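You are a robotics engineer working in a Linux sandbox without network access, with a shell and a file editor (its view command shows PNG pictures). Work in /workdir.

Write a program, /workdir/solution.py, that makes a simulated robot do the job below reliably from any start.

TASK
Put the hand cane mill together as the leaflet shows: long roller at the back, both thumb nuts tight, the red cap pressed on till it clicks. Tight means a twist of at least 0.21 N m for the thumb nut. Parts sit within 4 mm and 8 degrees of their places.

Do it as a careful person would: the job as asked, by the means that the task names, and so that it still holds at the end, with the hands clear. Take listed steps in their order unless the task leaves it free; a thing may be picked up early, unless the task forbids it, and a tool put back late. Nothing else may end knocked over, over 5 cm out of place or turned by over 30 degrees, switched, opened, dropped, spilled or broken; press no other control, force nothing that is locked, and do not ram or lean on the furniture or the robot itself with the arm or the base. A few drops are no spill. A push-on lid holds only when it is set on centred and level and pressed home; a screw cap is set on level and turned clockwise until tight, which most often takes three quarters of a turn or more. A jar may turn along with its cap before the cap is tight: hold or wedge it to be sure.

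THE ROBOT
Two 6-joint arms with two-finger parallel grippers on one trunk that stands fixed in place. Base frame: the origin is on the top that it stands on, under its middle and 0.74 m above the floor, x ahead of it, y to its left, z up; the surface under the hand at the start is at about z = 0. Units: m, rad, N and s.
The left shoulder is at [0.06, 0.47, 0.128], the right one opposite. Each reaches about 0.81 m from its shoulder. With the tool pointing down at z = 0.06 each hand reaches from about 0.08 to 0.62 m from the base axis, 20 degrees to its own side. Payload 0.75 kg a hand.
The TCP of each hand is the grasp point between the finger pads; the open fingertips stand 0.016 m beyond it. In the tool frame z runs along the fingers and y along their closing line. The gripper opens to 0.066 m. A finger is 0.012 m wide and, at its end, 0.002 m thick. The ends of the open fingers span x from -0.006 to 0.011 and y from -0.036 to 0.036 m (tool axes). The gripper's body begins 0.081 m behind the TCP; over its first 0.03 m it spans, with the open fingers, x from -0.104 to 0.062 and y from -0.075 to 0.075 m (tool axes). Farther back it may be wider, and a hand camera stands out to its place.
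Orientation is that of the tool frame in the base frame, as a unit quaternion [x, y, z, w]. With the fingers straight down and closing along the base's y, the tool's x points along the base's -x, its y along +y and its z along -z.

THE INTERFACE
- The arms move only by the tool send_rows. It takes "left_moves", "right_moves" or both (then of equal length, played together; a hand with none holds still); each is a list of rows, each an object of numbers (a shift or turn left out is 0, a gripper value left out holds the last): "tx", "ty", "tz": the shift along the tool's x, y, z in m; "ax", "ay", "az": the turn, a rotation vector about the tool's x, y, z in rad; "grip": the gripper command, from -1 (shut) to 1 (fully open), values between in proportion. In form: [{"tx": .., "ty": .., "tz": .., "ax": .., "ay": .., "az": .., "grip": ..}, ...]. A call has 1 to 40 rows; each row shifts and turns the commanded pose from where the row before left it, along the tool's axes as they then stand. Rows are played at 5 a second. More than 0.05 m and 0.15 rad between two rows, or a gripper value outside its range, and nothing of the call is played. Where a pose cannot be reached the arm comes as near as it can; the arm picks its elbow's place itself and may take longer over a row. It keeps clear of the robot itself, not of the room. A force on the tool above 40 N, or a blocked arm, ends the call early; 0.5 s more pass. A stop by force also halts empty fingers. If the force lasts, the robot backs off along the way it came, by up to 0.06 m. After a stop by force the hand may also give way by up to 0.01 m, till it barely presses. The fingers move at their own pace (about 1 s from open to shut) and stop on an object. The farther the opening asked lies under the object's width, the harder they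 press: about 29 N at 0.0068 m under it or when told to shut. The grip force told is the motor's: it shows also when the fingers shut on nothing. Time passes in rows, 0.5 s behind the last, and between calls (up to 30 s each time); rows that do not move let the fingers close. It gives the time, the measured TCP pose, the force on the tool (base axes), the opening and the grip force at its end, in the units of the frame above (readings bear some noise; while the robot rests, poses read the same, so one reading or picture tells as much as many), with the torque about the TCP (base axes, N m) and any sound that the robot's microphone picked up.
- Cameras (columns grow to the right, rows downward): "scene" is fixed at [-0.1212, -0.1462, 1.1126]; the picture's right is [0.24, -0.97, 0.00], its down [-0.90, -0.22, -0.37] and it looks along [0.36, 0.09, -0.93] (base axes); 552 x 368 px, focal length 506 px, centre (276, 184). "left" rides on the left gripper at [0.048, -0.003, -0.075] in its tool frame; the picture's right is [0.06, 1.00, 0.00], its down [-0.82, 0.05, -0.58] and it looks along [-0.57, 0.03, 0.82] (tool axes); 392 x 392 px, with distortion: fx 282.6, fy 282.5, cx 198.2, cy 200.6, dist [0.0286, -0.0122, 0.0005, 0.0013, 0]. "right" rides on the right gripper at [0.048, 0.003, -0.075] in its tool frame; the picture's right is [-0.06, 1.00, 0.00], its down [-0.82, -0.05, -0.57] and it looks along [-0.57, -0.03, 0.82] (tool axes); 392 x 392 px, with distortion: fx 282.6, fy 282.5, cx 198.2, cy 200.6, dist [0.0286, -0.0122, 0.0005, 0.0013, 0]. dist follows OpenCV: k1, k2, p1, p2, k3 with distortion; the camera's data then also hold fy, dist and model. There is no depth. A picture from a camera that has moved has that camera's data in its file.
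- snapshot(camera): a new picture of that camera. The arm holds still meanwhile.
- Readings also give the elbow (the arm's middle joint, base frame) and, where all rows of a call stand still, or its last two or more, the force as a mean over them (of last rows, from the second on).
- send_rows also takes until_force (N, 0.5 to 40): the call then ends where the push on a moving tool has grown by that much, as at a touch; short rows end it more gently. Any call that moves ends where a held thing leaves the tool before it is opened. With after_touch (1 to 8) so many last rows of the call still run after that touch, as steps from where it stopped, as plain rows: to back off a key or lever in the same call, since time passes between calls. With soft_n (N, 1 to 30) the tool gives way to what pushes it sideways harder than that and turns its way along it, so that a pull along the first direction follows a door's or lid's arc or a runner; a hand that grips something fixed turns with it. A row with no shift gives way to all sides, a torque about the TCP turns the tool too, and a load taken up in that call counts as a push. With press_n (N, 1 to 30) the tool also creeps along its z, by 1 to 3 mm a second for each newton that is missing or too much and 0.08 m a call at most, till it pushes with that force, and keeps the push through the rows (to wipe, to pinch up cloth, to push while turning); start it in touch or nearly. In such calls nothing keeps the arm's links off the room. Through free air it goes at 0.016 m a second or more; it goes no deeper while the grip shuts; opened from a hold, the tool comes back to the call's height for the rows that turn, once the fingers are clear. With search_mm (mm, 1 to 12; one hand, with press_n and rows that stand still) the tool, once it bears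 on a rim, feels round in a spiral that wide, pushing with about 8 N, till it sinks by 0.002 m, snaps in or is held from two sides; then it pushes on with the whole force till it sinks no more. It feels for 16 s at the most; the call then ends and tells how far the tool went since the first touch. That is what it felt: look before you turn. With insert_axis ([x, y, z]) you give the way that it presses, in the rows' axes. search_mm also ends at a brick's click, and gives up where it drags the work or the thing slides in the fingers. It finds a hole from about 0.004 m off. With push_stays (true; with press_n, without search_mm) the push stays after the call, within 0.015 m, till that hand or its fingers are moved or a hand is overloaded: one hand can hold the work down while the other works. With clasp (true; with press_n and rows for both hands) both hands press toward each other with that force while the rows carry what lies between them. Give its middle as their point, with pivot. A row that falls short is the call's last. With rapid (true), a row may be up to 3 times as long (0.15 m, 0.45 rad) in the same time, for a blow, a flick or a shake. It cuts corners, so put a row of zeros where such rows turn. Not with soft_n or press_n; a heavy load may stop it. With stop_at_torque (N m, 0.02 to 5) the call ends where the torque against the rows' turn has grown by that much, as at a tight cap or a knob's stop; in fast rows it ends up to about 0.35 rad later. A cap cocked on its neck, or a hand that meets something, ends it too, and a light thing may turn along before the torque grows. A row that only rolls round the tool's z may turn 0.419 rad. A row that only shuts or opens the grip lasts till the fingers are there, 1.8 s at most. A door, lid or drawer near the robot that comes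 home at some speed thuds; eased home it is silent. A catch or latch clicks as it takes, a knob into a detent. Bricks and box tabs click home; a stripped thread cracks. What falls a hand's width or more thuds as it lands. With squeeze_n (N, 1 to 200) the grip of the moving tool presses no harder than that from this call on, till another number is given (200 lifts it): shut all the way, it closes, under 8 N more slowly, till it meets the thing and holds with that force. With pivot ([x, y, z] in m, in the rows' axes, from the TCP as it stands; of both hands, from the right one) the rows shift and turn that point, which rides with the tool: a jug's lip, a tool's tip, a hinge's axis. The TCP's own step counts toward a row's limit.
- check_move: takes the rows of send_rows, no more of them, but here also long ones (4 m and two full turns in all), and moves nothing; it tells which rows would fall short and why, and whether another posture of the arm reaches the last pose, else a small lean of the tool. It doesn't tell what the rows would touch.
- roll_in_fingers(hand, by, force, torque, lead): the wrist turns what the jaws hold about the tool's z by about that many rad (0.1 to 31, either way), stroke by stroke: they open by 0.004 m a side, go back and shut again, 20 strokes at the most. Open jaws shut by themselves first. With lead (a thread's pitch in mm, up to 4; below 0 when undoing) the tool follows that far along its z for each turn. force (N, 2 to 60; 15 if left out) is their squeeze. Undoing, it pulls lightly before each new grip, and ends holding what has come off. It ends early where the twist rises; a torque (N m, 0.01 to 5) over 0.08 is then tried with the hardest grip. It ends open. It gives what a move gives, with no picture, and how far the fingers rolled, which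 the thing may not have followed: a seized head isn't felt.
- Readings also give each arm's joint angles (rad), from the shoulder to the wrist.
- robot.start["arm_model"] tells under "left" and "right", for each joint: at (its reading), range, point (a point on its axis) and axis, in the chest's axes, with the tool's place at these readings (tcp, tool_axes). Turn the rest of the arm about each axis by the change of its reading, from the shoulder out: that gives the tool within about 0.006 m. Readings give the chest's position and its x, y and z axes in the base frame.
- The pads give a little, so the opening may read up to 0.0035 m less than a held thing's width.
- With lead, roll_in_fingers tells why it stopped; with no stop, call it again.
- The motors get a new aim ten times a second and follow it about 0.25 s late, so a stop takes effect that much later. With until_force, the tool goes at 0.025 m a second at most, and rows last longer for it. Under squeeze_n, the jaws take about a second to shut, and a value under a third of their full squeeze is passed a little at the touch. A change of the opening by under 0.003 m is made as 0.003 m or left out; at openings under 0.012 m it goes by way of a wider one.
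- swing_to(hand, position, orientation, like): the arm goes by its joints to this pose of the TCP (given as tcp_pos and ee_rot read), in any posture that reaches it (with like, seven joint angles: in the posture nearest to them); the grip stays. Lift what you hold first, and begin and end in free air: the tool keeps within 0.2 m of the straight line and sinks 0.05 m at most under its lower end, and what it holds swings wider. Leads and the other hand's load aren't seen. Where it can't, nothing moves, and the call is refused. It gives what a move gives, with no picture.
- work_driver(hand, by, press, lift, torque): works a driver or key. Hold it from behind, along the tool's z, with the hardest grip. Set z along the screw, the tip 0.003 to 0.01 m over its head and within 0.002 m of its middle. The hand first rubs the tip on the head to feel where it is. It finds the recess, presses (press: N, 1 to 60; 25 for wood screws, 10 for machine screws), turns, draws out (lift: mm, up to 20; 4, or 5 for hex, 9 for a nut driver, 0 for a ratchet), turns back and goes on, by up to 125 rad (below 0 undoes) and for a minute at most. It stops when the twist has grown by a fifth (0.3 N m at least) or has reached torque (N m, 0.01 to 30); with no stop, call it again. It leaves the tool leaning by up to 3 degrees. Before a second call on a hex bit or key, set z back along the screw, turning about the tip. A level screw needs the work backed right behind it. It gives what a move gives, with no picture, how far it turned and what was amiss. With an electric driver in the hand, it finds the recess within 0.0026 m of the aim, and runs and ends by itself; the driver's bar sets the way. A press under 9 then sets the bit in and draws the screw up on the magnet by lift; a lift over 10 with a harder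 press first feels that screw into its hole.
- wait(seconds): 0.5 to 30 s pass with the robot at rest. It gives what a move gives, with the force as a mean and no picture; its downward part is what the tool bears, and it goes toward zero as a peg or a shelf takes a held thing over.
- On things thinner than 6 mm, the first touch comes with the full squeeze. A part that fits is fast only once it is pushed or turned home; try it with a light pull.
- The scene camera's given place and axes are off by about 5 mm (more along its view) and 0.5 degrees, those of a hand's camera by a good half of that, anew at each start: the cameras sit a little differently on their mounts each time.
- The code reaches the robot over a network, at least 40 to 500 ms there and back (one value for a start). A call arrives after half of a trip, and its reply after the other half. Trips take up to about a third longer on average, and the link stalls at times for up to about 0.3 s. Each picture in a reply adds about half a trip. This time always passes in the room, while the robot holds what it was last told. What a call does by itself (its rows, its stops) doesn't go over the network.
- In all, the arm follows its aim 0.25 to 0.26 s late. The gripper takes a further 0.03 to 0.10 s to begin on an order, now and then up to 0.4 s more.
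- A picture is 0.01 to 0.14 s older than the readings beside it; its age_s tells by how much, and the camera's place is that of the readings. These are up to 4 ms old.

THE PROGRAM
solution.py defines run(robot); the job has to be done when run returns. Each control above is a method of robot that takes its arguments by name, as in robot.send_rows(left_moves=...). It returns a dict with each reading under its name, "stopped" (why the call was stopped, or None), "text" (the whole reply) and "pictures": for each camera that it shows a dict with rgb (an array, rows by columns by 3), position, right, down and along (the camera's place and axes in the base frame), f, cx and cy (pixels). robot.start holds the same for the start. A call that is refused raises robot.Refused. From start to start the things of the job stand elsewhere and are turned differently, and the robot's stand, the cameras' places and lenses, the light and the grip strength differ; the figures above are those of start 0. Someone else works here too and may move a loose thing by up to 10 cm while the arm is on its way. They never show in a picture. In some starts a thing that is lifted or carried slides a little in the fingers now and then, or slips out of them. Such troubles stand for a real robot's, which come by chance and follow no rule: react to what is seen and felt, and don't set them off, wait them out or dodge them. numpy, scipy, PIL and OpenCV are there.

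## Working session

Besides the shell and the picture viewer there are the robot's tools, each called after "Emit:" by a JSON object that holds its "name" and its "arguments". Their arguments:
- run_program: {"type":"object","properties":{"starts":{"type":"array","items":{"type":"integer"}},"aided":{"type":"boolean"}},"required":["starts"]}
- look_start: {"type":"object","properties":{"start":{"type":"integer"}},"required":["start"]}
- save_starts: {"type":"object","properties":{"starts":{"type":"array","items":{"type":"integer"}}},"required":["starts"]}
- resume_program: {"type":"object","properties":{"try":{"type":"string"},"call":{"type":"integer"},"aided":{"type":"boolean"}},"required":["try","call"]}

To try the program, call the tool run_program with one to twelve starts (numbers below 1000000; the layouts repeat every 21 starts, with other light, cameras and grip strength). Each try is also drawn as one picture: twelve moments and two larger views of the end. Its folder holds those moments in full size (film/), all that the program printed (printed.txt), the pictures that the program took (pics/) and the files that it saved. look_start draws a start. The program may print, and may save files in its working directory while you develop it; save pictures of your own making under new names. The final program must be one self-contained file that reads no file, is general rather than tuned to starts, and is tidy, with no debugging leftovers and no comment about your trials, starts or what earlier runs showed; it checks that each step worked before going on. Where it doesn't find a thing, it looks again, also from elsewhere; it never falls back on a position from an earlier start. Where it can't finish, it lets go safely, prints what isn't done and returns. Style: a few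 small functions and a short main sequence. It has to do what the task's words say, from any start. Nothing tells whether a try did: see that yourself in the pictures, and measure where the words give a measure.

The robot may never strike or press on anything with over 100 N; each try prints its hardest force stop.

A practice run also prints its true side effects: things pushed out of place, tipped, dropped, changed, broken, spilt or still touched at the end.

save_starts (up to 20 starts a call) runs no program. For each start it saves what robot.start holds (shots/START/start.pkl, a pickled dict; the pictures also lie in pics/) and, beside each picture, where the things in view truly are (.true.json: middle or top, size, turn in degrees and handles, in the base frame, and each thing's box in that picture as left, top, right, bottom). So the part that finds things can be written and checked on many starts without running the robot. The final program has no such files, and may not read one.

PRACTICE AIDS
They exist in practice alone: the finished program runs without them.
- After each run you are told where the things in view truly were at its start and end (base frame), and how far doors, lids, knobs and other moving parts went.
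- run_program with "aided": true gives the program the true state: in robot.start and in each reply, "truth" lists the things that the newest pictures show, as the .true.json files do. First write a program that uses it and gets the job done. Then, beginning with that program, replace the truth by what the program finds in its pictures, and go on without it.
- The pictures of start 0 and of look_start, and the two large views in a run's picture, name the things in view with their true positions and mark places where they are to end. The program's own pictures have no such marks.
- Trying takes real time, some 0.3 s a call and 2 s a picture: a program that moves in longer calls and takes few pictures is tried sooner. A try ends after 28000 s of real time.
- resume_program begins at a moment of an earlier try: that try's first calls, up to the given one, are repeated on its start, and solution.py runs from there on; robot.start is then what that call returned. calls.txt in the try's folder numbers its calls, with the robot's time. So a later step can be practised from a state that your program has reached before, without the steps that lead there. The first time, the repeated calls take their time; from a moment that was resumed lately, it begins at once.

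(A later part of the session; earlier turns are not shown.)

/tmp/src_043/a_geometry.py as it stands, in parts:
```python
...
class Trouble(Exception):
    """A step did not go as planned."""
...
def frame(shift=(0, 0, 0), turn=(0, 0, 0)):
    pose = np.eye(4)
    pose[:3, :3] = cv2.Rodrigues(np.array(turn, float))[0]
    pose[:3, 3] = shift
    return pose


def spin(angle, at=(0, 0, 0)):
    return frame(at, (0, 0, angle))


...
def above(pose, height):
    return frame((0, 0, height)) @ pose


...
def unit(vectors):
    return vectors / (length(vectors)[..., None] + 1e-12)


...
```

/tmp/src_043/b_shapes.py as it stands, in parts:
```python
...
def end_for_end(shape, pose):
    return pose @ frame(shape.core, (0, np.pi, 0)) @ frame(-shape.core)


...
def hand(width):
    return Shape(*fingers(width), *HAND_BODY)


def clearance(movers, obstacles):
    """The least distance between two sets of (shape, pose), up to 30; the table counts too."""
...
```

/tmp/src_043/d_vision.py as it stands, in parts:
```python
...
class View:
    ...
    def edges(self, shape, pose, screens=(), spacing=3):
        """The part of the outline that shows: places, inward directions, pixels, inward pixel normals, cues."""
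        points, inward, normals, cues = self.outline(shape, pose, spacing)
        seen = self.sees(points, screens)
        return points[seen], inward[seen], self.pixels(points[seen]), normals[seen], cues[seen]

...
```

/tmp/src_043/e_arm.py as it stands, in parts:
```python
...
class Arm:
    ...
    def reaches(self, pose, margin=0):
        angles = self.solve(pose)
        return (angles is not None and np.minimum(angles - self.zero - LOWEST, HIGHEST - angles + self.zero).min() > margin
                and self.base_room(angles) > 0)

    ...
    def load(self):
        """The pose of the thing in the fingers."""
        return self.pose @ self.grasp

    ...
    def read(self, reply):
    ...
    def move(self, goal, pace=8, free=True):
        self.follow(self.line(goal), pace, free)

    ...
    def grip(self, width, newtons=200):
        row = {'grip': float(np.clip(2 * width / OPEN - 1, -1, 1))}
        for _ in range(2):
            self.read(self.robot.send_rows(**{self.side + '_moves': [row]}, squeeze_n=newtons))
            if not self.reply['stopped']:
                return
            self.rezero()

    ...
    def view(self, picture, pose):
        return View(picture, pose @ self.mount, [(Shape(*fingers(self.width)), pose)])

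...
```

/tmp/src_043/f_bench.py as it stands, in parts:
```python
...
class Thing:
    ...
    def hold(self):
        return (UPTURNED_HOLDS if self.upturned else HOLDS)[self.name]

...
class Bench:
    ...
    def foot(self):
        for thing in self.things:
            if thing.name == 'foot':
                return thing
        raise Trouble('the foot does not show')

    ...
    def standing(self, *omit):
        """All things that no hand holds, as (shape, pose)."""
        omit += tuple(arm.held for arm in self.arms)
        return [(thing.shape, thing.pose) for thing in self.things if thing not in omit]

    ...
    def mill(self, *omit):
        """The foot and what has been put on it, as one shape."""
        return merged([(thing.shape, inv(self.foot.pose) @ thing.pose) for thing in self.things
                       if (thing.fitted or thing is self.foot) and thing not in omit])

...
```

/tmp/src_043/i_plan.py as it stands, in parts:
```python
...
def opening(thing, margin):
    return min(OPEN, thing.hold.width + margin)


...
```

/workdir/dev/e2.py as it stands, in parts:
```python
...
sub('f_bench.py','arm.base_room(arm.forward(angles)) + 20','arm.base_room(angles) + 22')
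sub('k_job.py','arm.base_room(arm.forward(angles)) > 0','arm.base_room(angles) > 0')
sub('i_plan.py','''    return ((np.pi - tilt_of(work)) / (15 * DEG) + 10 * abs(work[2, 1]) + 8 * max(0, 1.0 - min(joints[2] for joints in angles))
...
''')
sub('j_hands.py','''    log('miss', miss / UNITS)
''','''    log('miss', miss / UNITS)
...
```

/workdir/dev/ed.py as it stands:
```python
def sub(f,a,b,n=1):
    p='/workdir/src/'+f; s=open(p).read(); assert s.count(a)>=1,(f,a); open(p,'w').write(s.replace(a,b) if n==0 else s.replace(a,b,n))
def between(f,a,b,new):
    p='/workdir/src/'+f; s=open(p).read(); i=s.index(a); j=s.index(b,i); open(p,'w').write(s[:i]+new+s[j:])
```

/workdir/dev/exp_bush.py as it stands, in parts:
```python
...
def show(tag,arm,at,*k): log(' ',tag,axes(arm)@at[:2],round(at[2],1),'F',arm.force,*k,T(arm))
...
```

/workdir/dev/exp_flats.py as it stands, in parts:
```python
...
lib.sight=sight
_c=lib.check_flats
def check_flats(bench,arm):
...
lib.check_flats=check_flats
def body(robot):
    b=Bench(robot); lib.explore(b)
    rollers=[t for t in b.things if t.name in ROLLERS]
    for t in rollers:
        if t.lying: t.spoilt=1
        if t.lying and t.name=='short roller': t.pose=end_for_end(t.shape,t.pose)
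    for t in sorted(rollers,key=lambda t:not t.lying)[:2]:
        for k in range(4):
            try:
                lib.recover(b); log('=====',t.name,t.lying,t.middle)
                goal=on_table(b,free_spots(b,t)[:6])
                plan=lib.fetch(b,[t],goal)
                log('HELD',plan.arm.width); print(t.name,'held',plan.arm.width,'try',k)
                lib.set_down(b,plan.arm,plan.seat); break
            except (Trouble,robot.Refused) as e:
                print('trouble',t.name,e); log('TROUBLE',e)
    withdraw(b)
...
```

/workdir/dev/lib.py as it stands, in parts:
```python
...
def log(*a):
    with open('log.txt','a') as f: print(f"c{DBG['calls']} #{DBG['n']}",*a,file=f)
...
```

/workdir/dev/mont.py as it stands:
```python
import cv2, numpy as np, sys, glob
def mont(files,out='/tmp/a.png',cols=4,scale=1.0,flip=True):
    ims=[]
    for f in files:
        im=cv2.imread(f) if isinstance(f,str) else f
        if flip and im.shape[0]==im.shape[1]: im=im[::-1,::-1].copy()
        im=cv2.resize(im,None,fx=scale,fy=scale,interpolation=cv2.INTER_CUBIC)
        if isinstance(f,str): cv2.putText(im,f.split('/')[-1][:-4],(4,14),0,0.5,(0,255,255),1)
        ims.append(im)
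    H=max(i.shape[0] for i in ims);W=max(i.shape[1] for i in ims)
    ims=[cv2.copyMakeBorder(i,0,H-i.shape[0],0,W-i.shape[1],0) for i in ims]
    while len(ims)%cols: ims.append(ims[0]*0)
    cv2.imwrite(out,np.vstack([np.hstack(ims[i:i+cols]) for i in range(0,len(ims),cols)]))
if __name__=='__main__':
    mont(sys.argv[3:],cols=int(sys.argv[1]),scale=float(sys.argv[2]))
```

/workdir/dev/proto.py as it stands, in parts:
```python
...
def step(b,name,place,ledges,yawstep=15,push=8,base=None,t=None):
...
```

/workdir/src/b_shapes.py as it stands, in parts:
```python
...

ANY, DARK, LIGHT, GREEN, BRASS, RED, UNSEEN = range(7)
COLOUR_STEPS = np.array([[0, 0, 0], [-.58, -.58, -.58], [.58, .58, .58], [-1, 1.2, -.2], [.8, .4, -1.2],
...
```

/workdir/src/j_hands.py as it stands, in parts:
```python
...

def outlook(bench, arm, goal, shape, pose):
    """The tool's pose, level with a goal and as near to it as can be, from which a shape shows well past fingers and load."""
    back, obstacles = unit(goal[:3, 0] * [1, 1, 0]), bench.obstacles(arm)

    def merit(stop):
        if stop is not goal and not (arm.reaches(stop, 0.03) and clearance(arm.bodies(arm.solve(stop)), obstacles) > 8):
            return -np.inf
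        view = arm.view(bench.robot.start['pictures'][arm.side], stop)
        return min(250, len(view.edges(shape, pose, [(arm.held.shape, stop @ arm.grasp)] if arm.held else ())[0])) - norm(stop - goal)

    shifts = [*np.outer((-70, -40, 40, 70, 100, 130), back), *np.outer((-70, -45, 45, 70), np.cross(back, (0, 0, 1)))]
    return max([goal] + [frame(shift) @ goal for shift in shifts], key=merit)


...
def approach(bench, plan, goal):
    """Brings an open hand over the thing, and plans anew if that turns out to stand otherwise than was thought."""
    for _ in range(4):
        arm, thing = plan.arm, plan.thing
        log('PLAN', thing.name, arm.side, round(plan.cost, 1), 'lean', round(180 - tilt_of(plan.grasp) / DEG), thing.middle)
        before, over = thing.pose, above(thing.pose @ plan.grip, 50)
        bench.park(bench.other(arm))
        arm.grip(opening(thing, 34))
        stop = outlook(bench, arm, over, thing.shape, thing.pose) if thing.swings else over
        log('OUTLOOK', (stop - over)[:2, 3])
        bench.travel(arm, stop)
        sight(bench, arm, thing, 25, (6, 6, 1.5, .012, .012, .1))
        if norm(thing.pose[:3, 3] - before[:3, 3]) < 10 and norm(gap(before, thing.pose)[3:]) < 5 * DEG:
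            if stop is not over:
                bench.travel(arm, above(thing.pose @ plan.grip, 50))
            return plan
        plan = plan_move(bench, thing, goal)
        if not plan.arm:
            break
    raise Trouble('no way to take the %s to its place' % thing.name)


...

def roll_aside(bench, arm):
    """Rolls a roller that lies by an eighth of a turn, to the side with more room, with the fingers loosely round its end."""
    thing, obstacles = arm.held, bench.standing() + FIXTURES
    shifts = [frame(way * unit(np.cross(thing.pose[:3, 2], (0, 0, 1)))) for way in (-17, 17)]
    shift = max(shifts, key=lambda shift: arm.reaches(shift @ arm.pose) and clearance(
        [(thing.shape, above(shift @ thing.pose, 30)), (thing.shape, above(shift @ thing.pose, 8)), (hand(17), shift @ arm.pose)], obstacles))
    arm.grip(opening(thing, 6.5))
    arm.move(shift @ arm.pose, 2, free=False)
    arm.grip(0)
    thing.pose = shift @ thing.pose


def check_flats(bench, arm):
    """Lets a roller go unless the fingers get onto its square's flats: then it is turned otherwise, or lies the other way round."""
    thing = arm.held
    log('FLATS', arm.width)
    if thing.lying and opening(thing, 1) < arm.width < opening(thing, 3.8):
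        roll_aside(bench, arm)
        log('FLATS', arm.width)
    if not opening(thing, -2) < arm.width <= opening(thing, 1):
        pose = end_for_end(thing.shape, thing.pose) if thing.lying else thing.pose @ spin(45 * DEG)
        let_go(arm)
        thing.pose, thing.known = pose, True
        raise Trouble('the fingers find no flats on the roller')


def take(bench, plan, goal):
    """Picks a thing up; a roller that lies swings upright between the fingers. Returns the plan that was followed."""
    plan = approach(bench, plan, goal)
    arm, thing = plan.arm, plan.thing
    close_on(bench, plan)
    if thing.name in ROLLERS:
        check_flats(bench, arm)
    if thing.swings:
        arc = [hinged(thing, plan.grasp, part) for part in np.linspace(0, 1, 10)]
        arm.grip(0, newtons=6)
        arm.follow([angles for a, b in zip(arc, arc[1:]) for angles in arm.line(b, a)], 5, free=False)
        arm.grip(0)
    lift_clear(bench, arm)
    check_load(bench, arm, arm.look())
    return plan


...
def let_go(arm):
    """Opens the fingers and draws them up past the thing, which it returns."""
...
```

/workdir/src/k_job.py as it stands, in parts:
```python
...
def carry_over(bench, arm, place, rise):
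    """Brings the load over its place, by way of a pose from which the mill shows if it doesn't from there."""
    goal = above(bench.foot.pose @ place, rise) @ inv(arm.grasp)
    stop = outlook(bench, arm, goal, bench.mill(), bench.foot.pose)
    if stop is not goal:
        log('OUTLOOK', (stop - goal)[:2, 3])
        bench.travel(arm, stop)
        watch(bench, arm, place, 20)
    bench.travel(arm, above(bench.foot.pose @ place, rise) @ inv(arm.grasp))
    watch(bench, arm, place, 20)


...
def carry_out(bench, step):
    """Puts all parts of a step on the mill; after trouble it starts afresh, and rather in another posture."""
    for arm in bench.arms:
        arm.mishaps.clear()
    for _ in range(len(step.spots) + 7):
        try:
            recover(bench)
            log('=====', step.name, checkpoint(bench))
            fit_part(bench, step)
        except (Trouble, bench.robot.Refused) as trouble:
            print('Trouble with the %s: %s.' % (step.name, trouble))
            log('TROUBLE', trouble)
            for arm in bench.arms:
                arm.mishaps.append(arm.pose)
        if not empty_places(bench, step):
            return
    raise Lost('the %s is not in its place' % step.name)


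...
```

```bash
cd /workdir; for s in 70 55 52 43; do echo "--- $s"; grep -v "  at \|FAR\|FOUND\|CAL\|SQUARE\|LEAFLET\|AUDIT\|  alt" runs/045_start$s/log.txt | cut -c1-150; done
```

```text
--- 70
c89 #0 ROLLER long roller [539.17 370.36  45.7 ] [2.54 3.6 ]
c95 #0 ROLLER short roller [444.31 148.89  45.7 ] [1.46 1.18]
c101 #0 ROLLER short roller [501.61 459.08  22.  ] [ 0.5  -0.    0.64 -0.75]
c101 #0 ===== short roller True [501.61 459.08  22.  ]
c101 #0 PLAN short roller left 4.1 lean 0 [501.61 459.08  22.  ]
c102 #0 OUTLOOK [-39.99  -1.03]
c104 #0 SIGHT short roller 0.31 326 [2.97 1.28 0.66]
c108 #1 SIGHT short roller 0.42 189 [-2.01 -0.36 -0.31]
c110 #2 SIGHT short roller 0.45 253 [-0.39  0.22 -0.13]
c110 #3 miss [ 0.31  0.33  0.53 -0.07 -0.04 -0.13]
c115 #4 ROLLED 9.5 -> 9.5 0.53 [ 0.7  -3.25  0.34  1.13  0.51  0.04]
c115 #4 FLATS 9.5
c121 #4 LOAD short roller 0.84 [-3.23 -0.02  4.04  0.35  3.38 -0.  ] 9.5
c121 #5 HELD 9.5
c124 #5 LOAD short roller 0.61 [-0.25  0.09  0.59  0.15 -0.05 -0.47] 9.5
c136 #6 SIGHT short roller 0.7 292 [ 0.3   1.79 -2.35]
c136 #7 ===== long roller False [539.17 370.36  45.7 ]
c136 #7 PLAN long roller left 3.0 lean 0 [539.17 370.36  45.7 ]
c137 #7 OUTLOOK [0. 0.]
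c139 #7 SIGHT long roller 0.65 284 [ 0.33 -0.55 -1.8 ]
c139 #8 SPOILT
c139 #8 PLAN long roller left 3.1 lean 0 [539.44 369.93  43.9 ]
c140 #8 OUTLOOK [0. 0.]
c142 #8 SIGHT long roller 0.58 288 [ 0.58  0.1  -0.58]
c145 #9 SIGHT long roller 0.62 306 [ 0.17 -0.09 -0.24]
c147 #10 SIGHT long roller 0.62 379 [-0.17  0.13 -0.13]
c149 #11 miss [ 0.21 -0.35  0.54  0.03  0.3   0.15]
c150 #11 FLATS 13.2
c152 #11 TROUBLE the fingers find no flats on the roller
c152 #11 ===== long roller False [539.75 370.17  42.96]
c152 #11 PLAN long roller left 3.1 lean 0 [539.75 370.17  42.96]
c153 #11 OUTLOOK [0. 0.]
c155 #11 SIGHT long roller 0.65 290 [-0.59 -0.66 -0.09]
c158 #12 SIGHT long roller 0.68 310 [ 0.18  0.45 -0.47]
c160 #13 SIGHT long roller 0.67 370 [-0.33  0.2  -0.38]
c162 #14 miss [ 0.52  0.78 -0.   -0.15 -0.08 -0.04]
c163 #14 FLATS 9.5
c165 #14 LOAD long roller 0.76 [ 0.04 -0.    0.04 -0.41 -0.01 -0.32] 9.5
c165 #15 HELD 9.5
c168 #15 LOAD long roller 0.67 [-0.11  0.02  0.2   0.11 -0.   -0.08] 9.5
c181 #16 SIGHT long roller 0.54 289 [ 0.85 -0.06 -2.32]
--- 55
c132 #0 ROLLER long roller [503.72 116.17  22.  ] [ 2.3   5.4   0.17 -0.95]
c139 #0 ROLLER short roller [276.69  82.28  45.7 ] [1.73 0.49]
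c145 #0 ROLLER short roller [474.57 303.49  22.  ] [ 1.51  0.42 -0.18  0.24]
c145 #0 ===== long roller True [503.72 116.17  22.  ]
c145 #0 PLAN long roller left 7.6 lean 24 [503.72 116.17  22.  ]
c146 #0 OUTLOOK [-39.98  -1.29]
c149 #0 SIGHT long roller 0.45 203 [ 0.53  2.16 -0.3 ]
c153 #1 SIGHT long roller 0.42 116 [-1.22 -1.09 -0.39]
c155 #2 SIGHT long roller 0.42 320 [ 0.44  0.28 -0.3 ]
c157 #3 miss [-0.89  0.45  0.42  0.01 -0.14 -0.32]
c162 #4 ROLLED 13.0 -> 9.6 0.82 [-1.27  0.49 -0.44 -0.92 -0.95 -0.02]
c166 #5 ROLLED 9.6 -> 9.6 0.72 [-1.66  0.8  -3.36 -0.19 -0.26  0.14]
c166 #5 FLATS 9.6
c173 #5 LOAD long roller 0.82 [ 2.24  0.06  1.86  0.32  9.09 -0.86] 9.6
c173 #6 HELD 9.6
c176 #6 LOAD long roller 0.77 [ 0.43  0.02 -0.37  0.03 -0.54  0.21] 9.6
c190 #7 SIGHT long roller 0.87 85 [-0.3  -0.1  -0.03]
c190 #8 ===== short roller True [474.57 303.49  22.  ]
c190 #8 PLAN short roller left 3.1 lean 0 [474.57 303.49  22.  ]
c191 #8 OUTLOOK [ 2.94 39.89]
c193 #8 SIGHT short roller 0.29 237 [ 5.41  0.85 -0.01]
c193 #9 TROUBLE the short roller is not where it should be
c204 #9 CANDIDATE 5.6 [473.98 303.54  22.  ] 90
c212 #13 EXAMINE short roller [473.98 303.54  22.  ] 0.71 743 [472.99 304.96  23.52] 90
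c212 #13 ===== short roller True [472.99 304.96  23.52]
c212 #13 PLAN short roller left 3.0 lean 0 [472.99 304.96  23.52]
c213 #13 OUTLOOK [0. 0.]
c215 #13 SIGHT short roller 0.69 298 [-0.33  0.19 -0.29]
c218 #14 SIGHT short roller 0.64 205 [ 0.24 -0.05  0.07]
c220 #15 SIGHT short roller 0.72 246 [0.28 0.15 0.15]
c220 #16 miss [-0.1  -0.56  0.37 -0.1   0.07  0.14]
c225 #17 ROLLED 9.6 -> 9.6 0.71 [-0.2  -1.57 -0.5  -0.07 -0.44 -0.03]
c225 #17 FLATS 9.6
c231 #17 LOAD short roller 0.68 [-1.14 -0.05  2.9   0.47 -5.89  0.38] 9.6
c231 #18 HELD 9.6
c234 #18 LOAD short roller 0.62 [-0.65 -0.04 -0.11  0.24  0.37  0.  ] 9.6
c256 #19 SIGHT short roller 0.67 268 [ 0.46 -0.32 -1.15]
--- 52
c89 #0 ROLLER long roller [492.84 434.28  22.  ] [1.2  3.57 1.   0.42]
c95 #0 ROLLER short roller [614.8  445.07  22.  ] [ 1.86 -0.25  0.56  0.46]
c102 #0 ROLLER short roller [421.79 244.55  45.7 ] [1.78 0.36]
c102 #0 ===== long roller True [492.84 434.28  22.  ]
c102 #0 PLAN long roller left 4.8 lean 0 [492.84 434.28  22.  ]
c103 #0 OUTLOOK [0. 0.]
c105 #0 SIGHT long roller 0.45 207 [-0.78  1.05 -0.67]
c108 #1 SIGHT long roller 0.45 230 [-0.11 -0.09 -0.05]
c110 #2 SIGHT long roller 0.5 312 [ 0.06 -0.26 -0.13]
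c111 #3 miss [ 1.02 -0.07  0.24 -0.16  0.29  0.11]
c116 #4 ROLLED 12.9 -> 12.9 0.52 [ 1.24  3.31 -0.21 -0.19 -0.51 -0.13]
c120 #5 ROLLED 12.9 -> 9.5 0.74 [ 0.4   2.02 -0.95 -0.34 -0.04  0.14]
c120 #5 FLATS 9.5
c126 #5 LOAD long roller 0.74 [-6.71 -0.02  2.06  0.25  7.62 -0.55] 9.5
c126 #6 HELD 9.5
c129 #6 LOAD long roller 0.66 [-0.14  0.1   2.43 -0.13 -2.22 -0.04] 9.5
c144 #7 SIGHT long roller 0.64 280 [ 0.28  1.34 -3.7 ]
c144 #8 ===== short roller True [614.8  445.07  22.  ]
c144 #8 PLAN short roller left 6.9 lean 24 [614.8  445.07  22.  ]
c145 #8 OUTLOOK [0. 0.]
c147 #8 SIGHT short roller 0.71 256 [ 1.68  1.12 -0.67]
c150 #9 SIGHT short roller 0.68 210 [0.08 0.   0.08]
c152 #10 SIGHT short roller 0.64 215 [-0.33 -0.03  0.15]
c153 #11 miss [-0.3   0.96 -0.8  -0.09  0.22  0.08]
c154 #11 FLATS 13.899999999999999
c156 #11 TROUBLE the fingers find no flats on the roller
c156 #11 ===== short roller True [616.2  445.82  21.96]
c156 #11 PLAN short roller left 6.1 lean 12 [616.2  445.82  21.96]
c157 #11 OUTLOOK [-69.9    3.69]
c159 #11 SIGHT short roller 0.54 282 [ 0.03 -0.88 -0.26]
c163 #12 SIGHT short roller 0.46 176 [-1.13  0.56  0.19]
c165 #13 SIGHT short roller 0.68 241 [-0.   -0.15  0.42]
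c165 #14 miss [-0.09  0.14  0.69 -0.04 -0.03  0.05]
c170 #15 ROLLED 12.9 -> 9.5 0.74 [-1.31 -1.69 -2.49  0.14 -0.06 -0.26]
c174 #16 ROLLED 9.5 -> 9.5 0.19 [ 1.31 -3.6  -3.04  2.48  0.57  0.03]
c174 #16 FLATS 9.5
c180 #16 LOAD short roller 0.59 [ 6.98 -0.2   7.47  0.29  4.21 -0.44] 9.5
c180 #17 HELD 9.5
c181 #17    ROBOT send_rows heard: thud / stopped in row 11 (left hand): the held thing left the tool; the commanded pose is now the measured one
c182 #17 TROUBLE the left arm stopped short
c194 #17 CANDIDATE 7.2 [639.76 459.    22.  ] 90
c202 #21 EXAMINE short roller [639.76 459.    22.  ] 0.69 728 [638.99 459.91  22.24] 91
c202 #21 ===== short roller True [638.99 459.91  22.24]
c202 #21 PLAN short roller left 6.8 lean 24 [638.99 459.91  22.24]
c203 #21 OUTLOOK [-66.83  20.83]
c205 #21 SIGHT short roller 0.76 261 [ 0.44 -0.04  0.29]
c209 #22 SIGHT short roller 0.72 165 [-0.01  1.48 -0.18]
c211 #23 SIGHT short roller 0.73 188 [ 0.3   0.95 -0.63]
c213 #24 miss [-1.47 -0.37 -0.68  0.23 -0.3  -0.04]
c218 #25 ROLLED 11.2 -> 9.5 0.61 [ 0.86 -4.66  0.65  0.69  0.53  0.09]
c222 #26 ROLLED 9.5 -> 9.5 0.33 [ 1.06 -1.22 -0.25  0.37  0.34  0.07]
c222 #26 FLATS 9.5
c228 #26 LOAD short roller 0.77 [ 5.98 -0.02  1.11  0.24  8.17 -1.15] 9.5
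c228 #27 HELD 9.5
c231 #27 LOAD short roller 0.72 [ 1.33  0.    2.16 -0.04 -2.54  0.63] 9.5
c245 #28 SIGHT short roller 0.61 190 [ 0.09 -0.46 -0.37]
--- 43
c90 #0 ROLLER long roller [438.37 249.56  22.  ] [ 1.47  3.49  0.45 -0.91]
c97 #0 ROLLER short roller [442.85 332.23  45.7 ] [1.42 0.59]
c104 #0 ROLLER short roller [231.02 206.57  22.  ] [ 1.01  0.32  0.61 -0.75]
c104 #0 ===== long roller True [438.37 249.56  22.  ]
c104 #0 PLAN long roller left 3.1 lean 0 [438.37 249.56  22.  ]
c105 #0 OUTLOOK [0. 0.]
c108 #0 SIGHT long roller 0.48 203 [ 1.04 -0.64 -0.39]
c111 #1 SIGHT long roller 0.51 222 [ 0.12  0.16 -0.25]
c113 #2 SIGHT long roller 0.51 295 [-0.16 -0.11 -1.04]
c114 #3 miss [-0.17 -0.3  -0.52  0.   -0.09  0.25]
c119 #4 ROLLED 9.6 -> 9.6 0.74 [ 1.89 -3.44 -2.74 -0.23 -0.6  -0.42]
c119 #4 FLATS 9.6
c125 #4 LOAD long roller 0.79 [-0.27  0.01  5.39 -0.45  6.3   0.3 ] 9.6
c125 #5 HELD 9.6
c127 #5 LOAD long roller 0.65 [-0.16 -0.    0.27 -0.08  0.36 -0.1 ] 9.6
c146 #6 SIGHT long roller 0.68 287 [ 0.17 -0.12 -0.17]
c146 #7 ===== short roller True [231.02 206.57  22.  ]
c146 #7 PLAN short roller left 3.3 lean 0 [231.02 206.57  22.  ]
c147 #7 OUTLOOK [-40.     0.32]
c149 #7 SIGHT short roller 0.35 256 [-1.02  2.76 -1.33]
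c153 #8 SIGHT short roller 0.55 178 [-0.96 -2.45 -0.45]
c155 #9 SIGHT short roller 0.56 236 [ 0.87 -0.28 -0.88]
c156 #10 miss [-0.1   0.49 -0.38  0.27  0.16 -0.11]
c157 #10 FLATS 14.1
c159 #10 TROUBLE the fingers find no flats on the roller
c159 #10 ===== short roller True [229.91 206.82  19.24]
c159 #10 PLAN short roller left 4.2 lean 0 [229.91 206.82  19.24]
c160 #10 OUTLOOK [0. 0.]
c162 #10 SIGHT short roller 0.69 278 [ 0.83 -0.88 -1.52]
c165 #11 SIGHT short roller 0.68 191 [-0.1   0.39 -0.22]
c167 #12 SIGHT short roller 0.73 223 [-0.18 -0.02  0.34]
c167 #13 miss [ 0.36 -0.17 -0.78  0.1  -0.04 -0.38]
c172 #14 ROLLED 13.2 -> 13.2 0.68 [-0.97  1.42  0.25 -0.31  0.29  0.01]
c176 #15 ROLLED 13.2 -> 9.6 0.77 [-1.52  3.33 -1.8   1.67  0.54 -0.01]
c176 #15 FLATS 9.6
c182 #15 LOAD short roller 0.74 [-2.08  0.16  5.93 -0.5  -6.07 -0.59] 9.6
c182 #16 HELD 9.6
c184 #16 LOAD short roller 0.79 [ 0.41 -0.08 -0.74  0.19  0.27  0.  ] 9.6
c201 #17 SIGHT short roller 0.76 253 [-0.19 -1.09 -1.71]
```

```bash
cd /workdir/dev; export OMP_NUM_THREADS=1; python3 - <<'E'
from mont import mont
R='../runs/045_start'
mont([R+'70/dbg/0001.jpg',R+'70/dbg/0002.jpg',R+'70/dbg/0003.jpg',R+'55/dbg/0001.jpg',R+'55/dbg/0009.jpg',R+'43/dbg/0008.jpg',R+'52/dbg/0012.jpg',R+'52/dbg/0017.jpg'],cols=4,scale=0.6,flip=False)
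E
```

```text
(no output)
```

View /tmp/a.png

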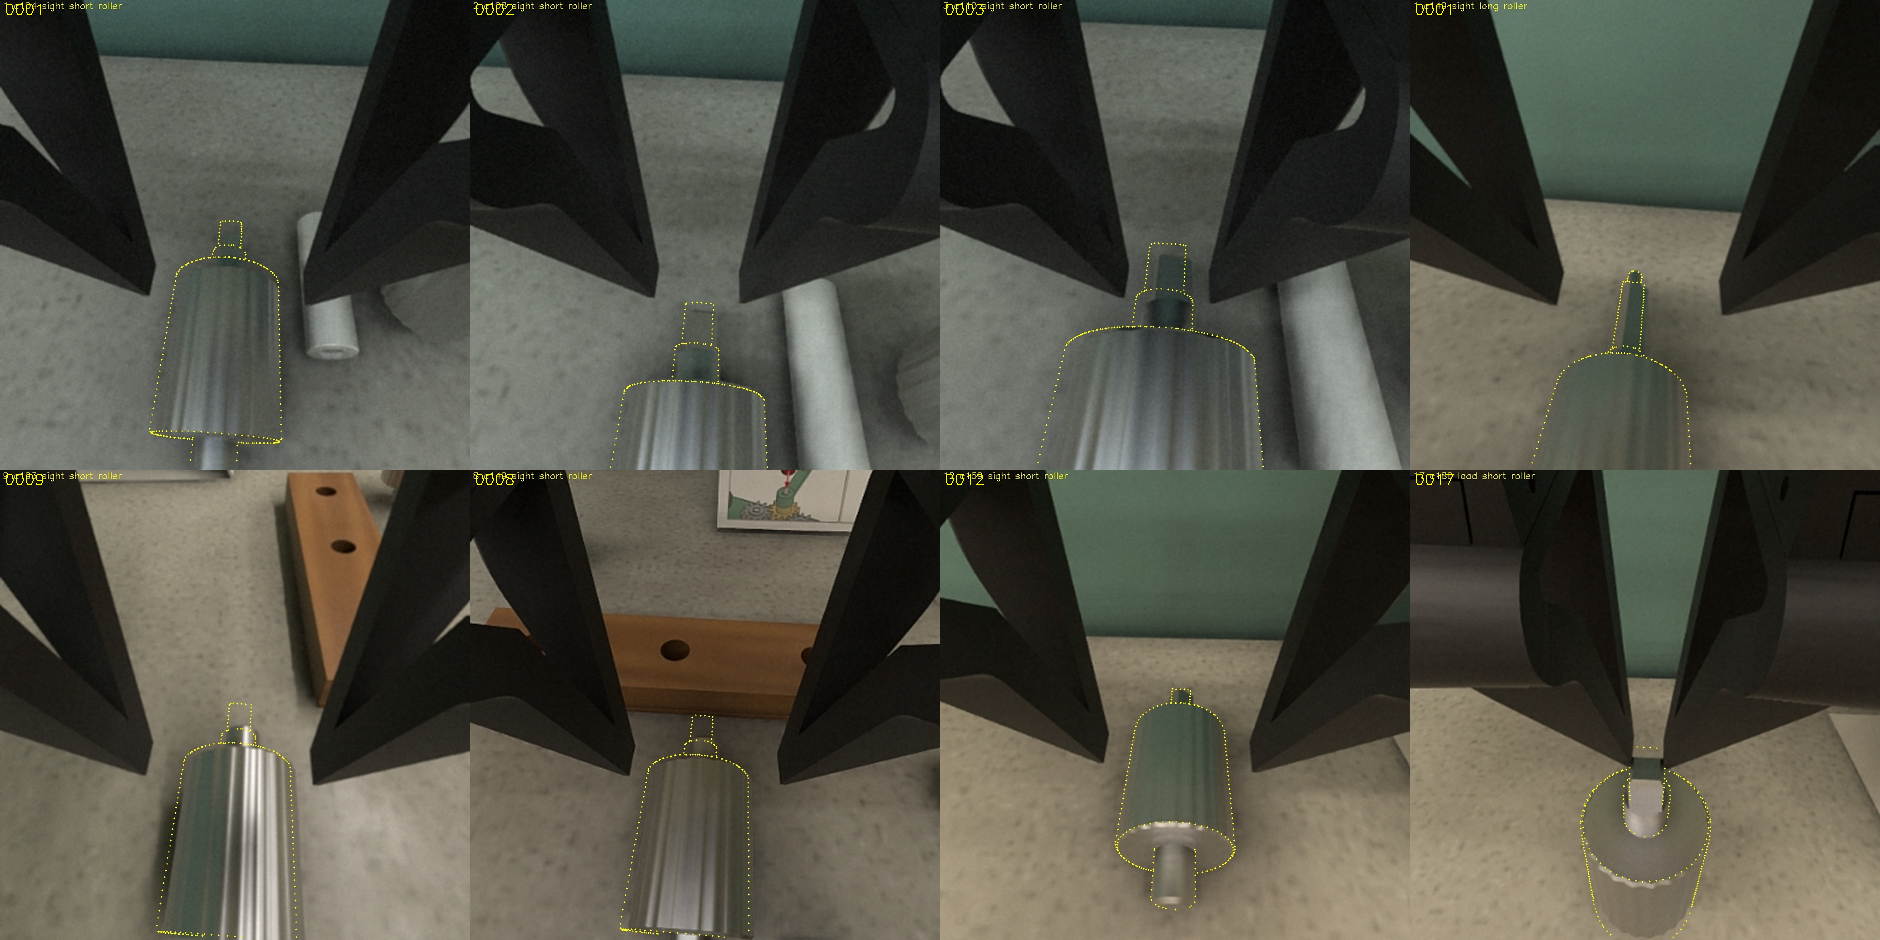

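```bash
cd /workdir/dev; export OMP_NUM_THREADS=1 OPENBLAS_NUM_THREADS=1; python3 - <<'E'
from ed import *
between('j_hands.py','def roll_aside','def take(','''def roll_aside(bench, arm):
    """Rolls a roller that lies by about an eighth of a turn, to the side with more room; returns its new pose."""
    thing, start, obstacles = arm.held, arm.pose, bench.standing() + FIXTURES
    across = unit(np.cross(thing.pose[:3, 2], (0, 0, 1)))

    def room(shift):
        movers = [(thing.shape, above(shift @ thing.pose, 10)), (hand(OPEN // 2), shift @ start)]
        return clearance(movers, obstacles) if arm.reaches(shift @ start) else -np.inf

    arm.grip(opening(thing, 6.5))
    arm.move(max(frame(20 * across), frame(-20 * across), key=room) @ start, 2, free=False)
    arm.grip(0)
    return frame((arm.pose - start)[:3, 3] @ across * across) @ thing.pose


def check_flats(bench, arm):
    """Lets a roller go unless the fingers lie on its square's flats; their width tells its corners from its round end."""
    thing, excess = arm.held, arm.width - arm.held.hold.width
    log('FLATS', arm.width)
    if not -2 < excess < 1:
        pose = (thing.pose @ spin(45 * DEG) if not thing.lying else roll_aside(bench, arm) if 0 < excess < 3.7
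                else end_for_end(thing.shape, thing.pose))
        let_go(arm)
        thing.pose, thing.known = pose, True
        raise Trouble('the fingers are not on the flats of the roller')


''')
sub('j_hands.py','def outlook(bench, arm, goal, shape, pose):','def outlook(bench, arm, goal, shape, pose, enough):')
sub('j_hands.py','from which a shape shows well past fingers and load."""','from which enough points of a shape\'s outline show."""')
sub('j_hands.py','''        return min(250, len(view.edges(shape, pose, [(arm.held.shape, stop @ arm.grasp)] if arm.held else ())[0])) - norm(stop - goal)
''','''        load = [(arm.held.shape, stop @ arm.grasp)] if arm.held else []
        return min(enough, len(view.edges(shape, pose, load)[0])) - norm(stop - goal)
''')
sub('j_hands.py','thing.shape, thing.pose) if thing.swings','thing.shape, thing.pose, 140) if thing.swings')
sub('k_job.py','bench.mill(), bench.foot.pose)','bench.mill(), bench.foot.pose, 250)')
sub('k_job.py','len(step.spots) + 7','len(step.spots) + 10')
s=open('exp_flats.py').read()
a=s.index('_c=lib.check_flats'); b=s.index('def body')
s=s[:a]+s[b:]
s=s.replace('range(4)','range(7)').replace("log('TROUBLE',e)","log('TROUBLE',e); [a.mishaps.append(a.pose) for a in b.arms]").replace("not t.lying)[:2]","not t.lying)[:max(1,sum(t.lying for t in rollers))]")
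open('exp_flats.py','w').write(s)
E
python3 -c "import exp_flats"
```

```text
(no output)
```

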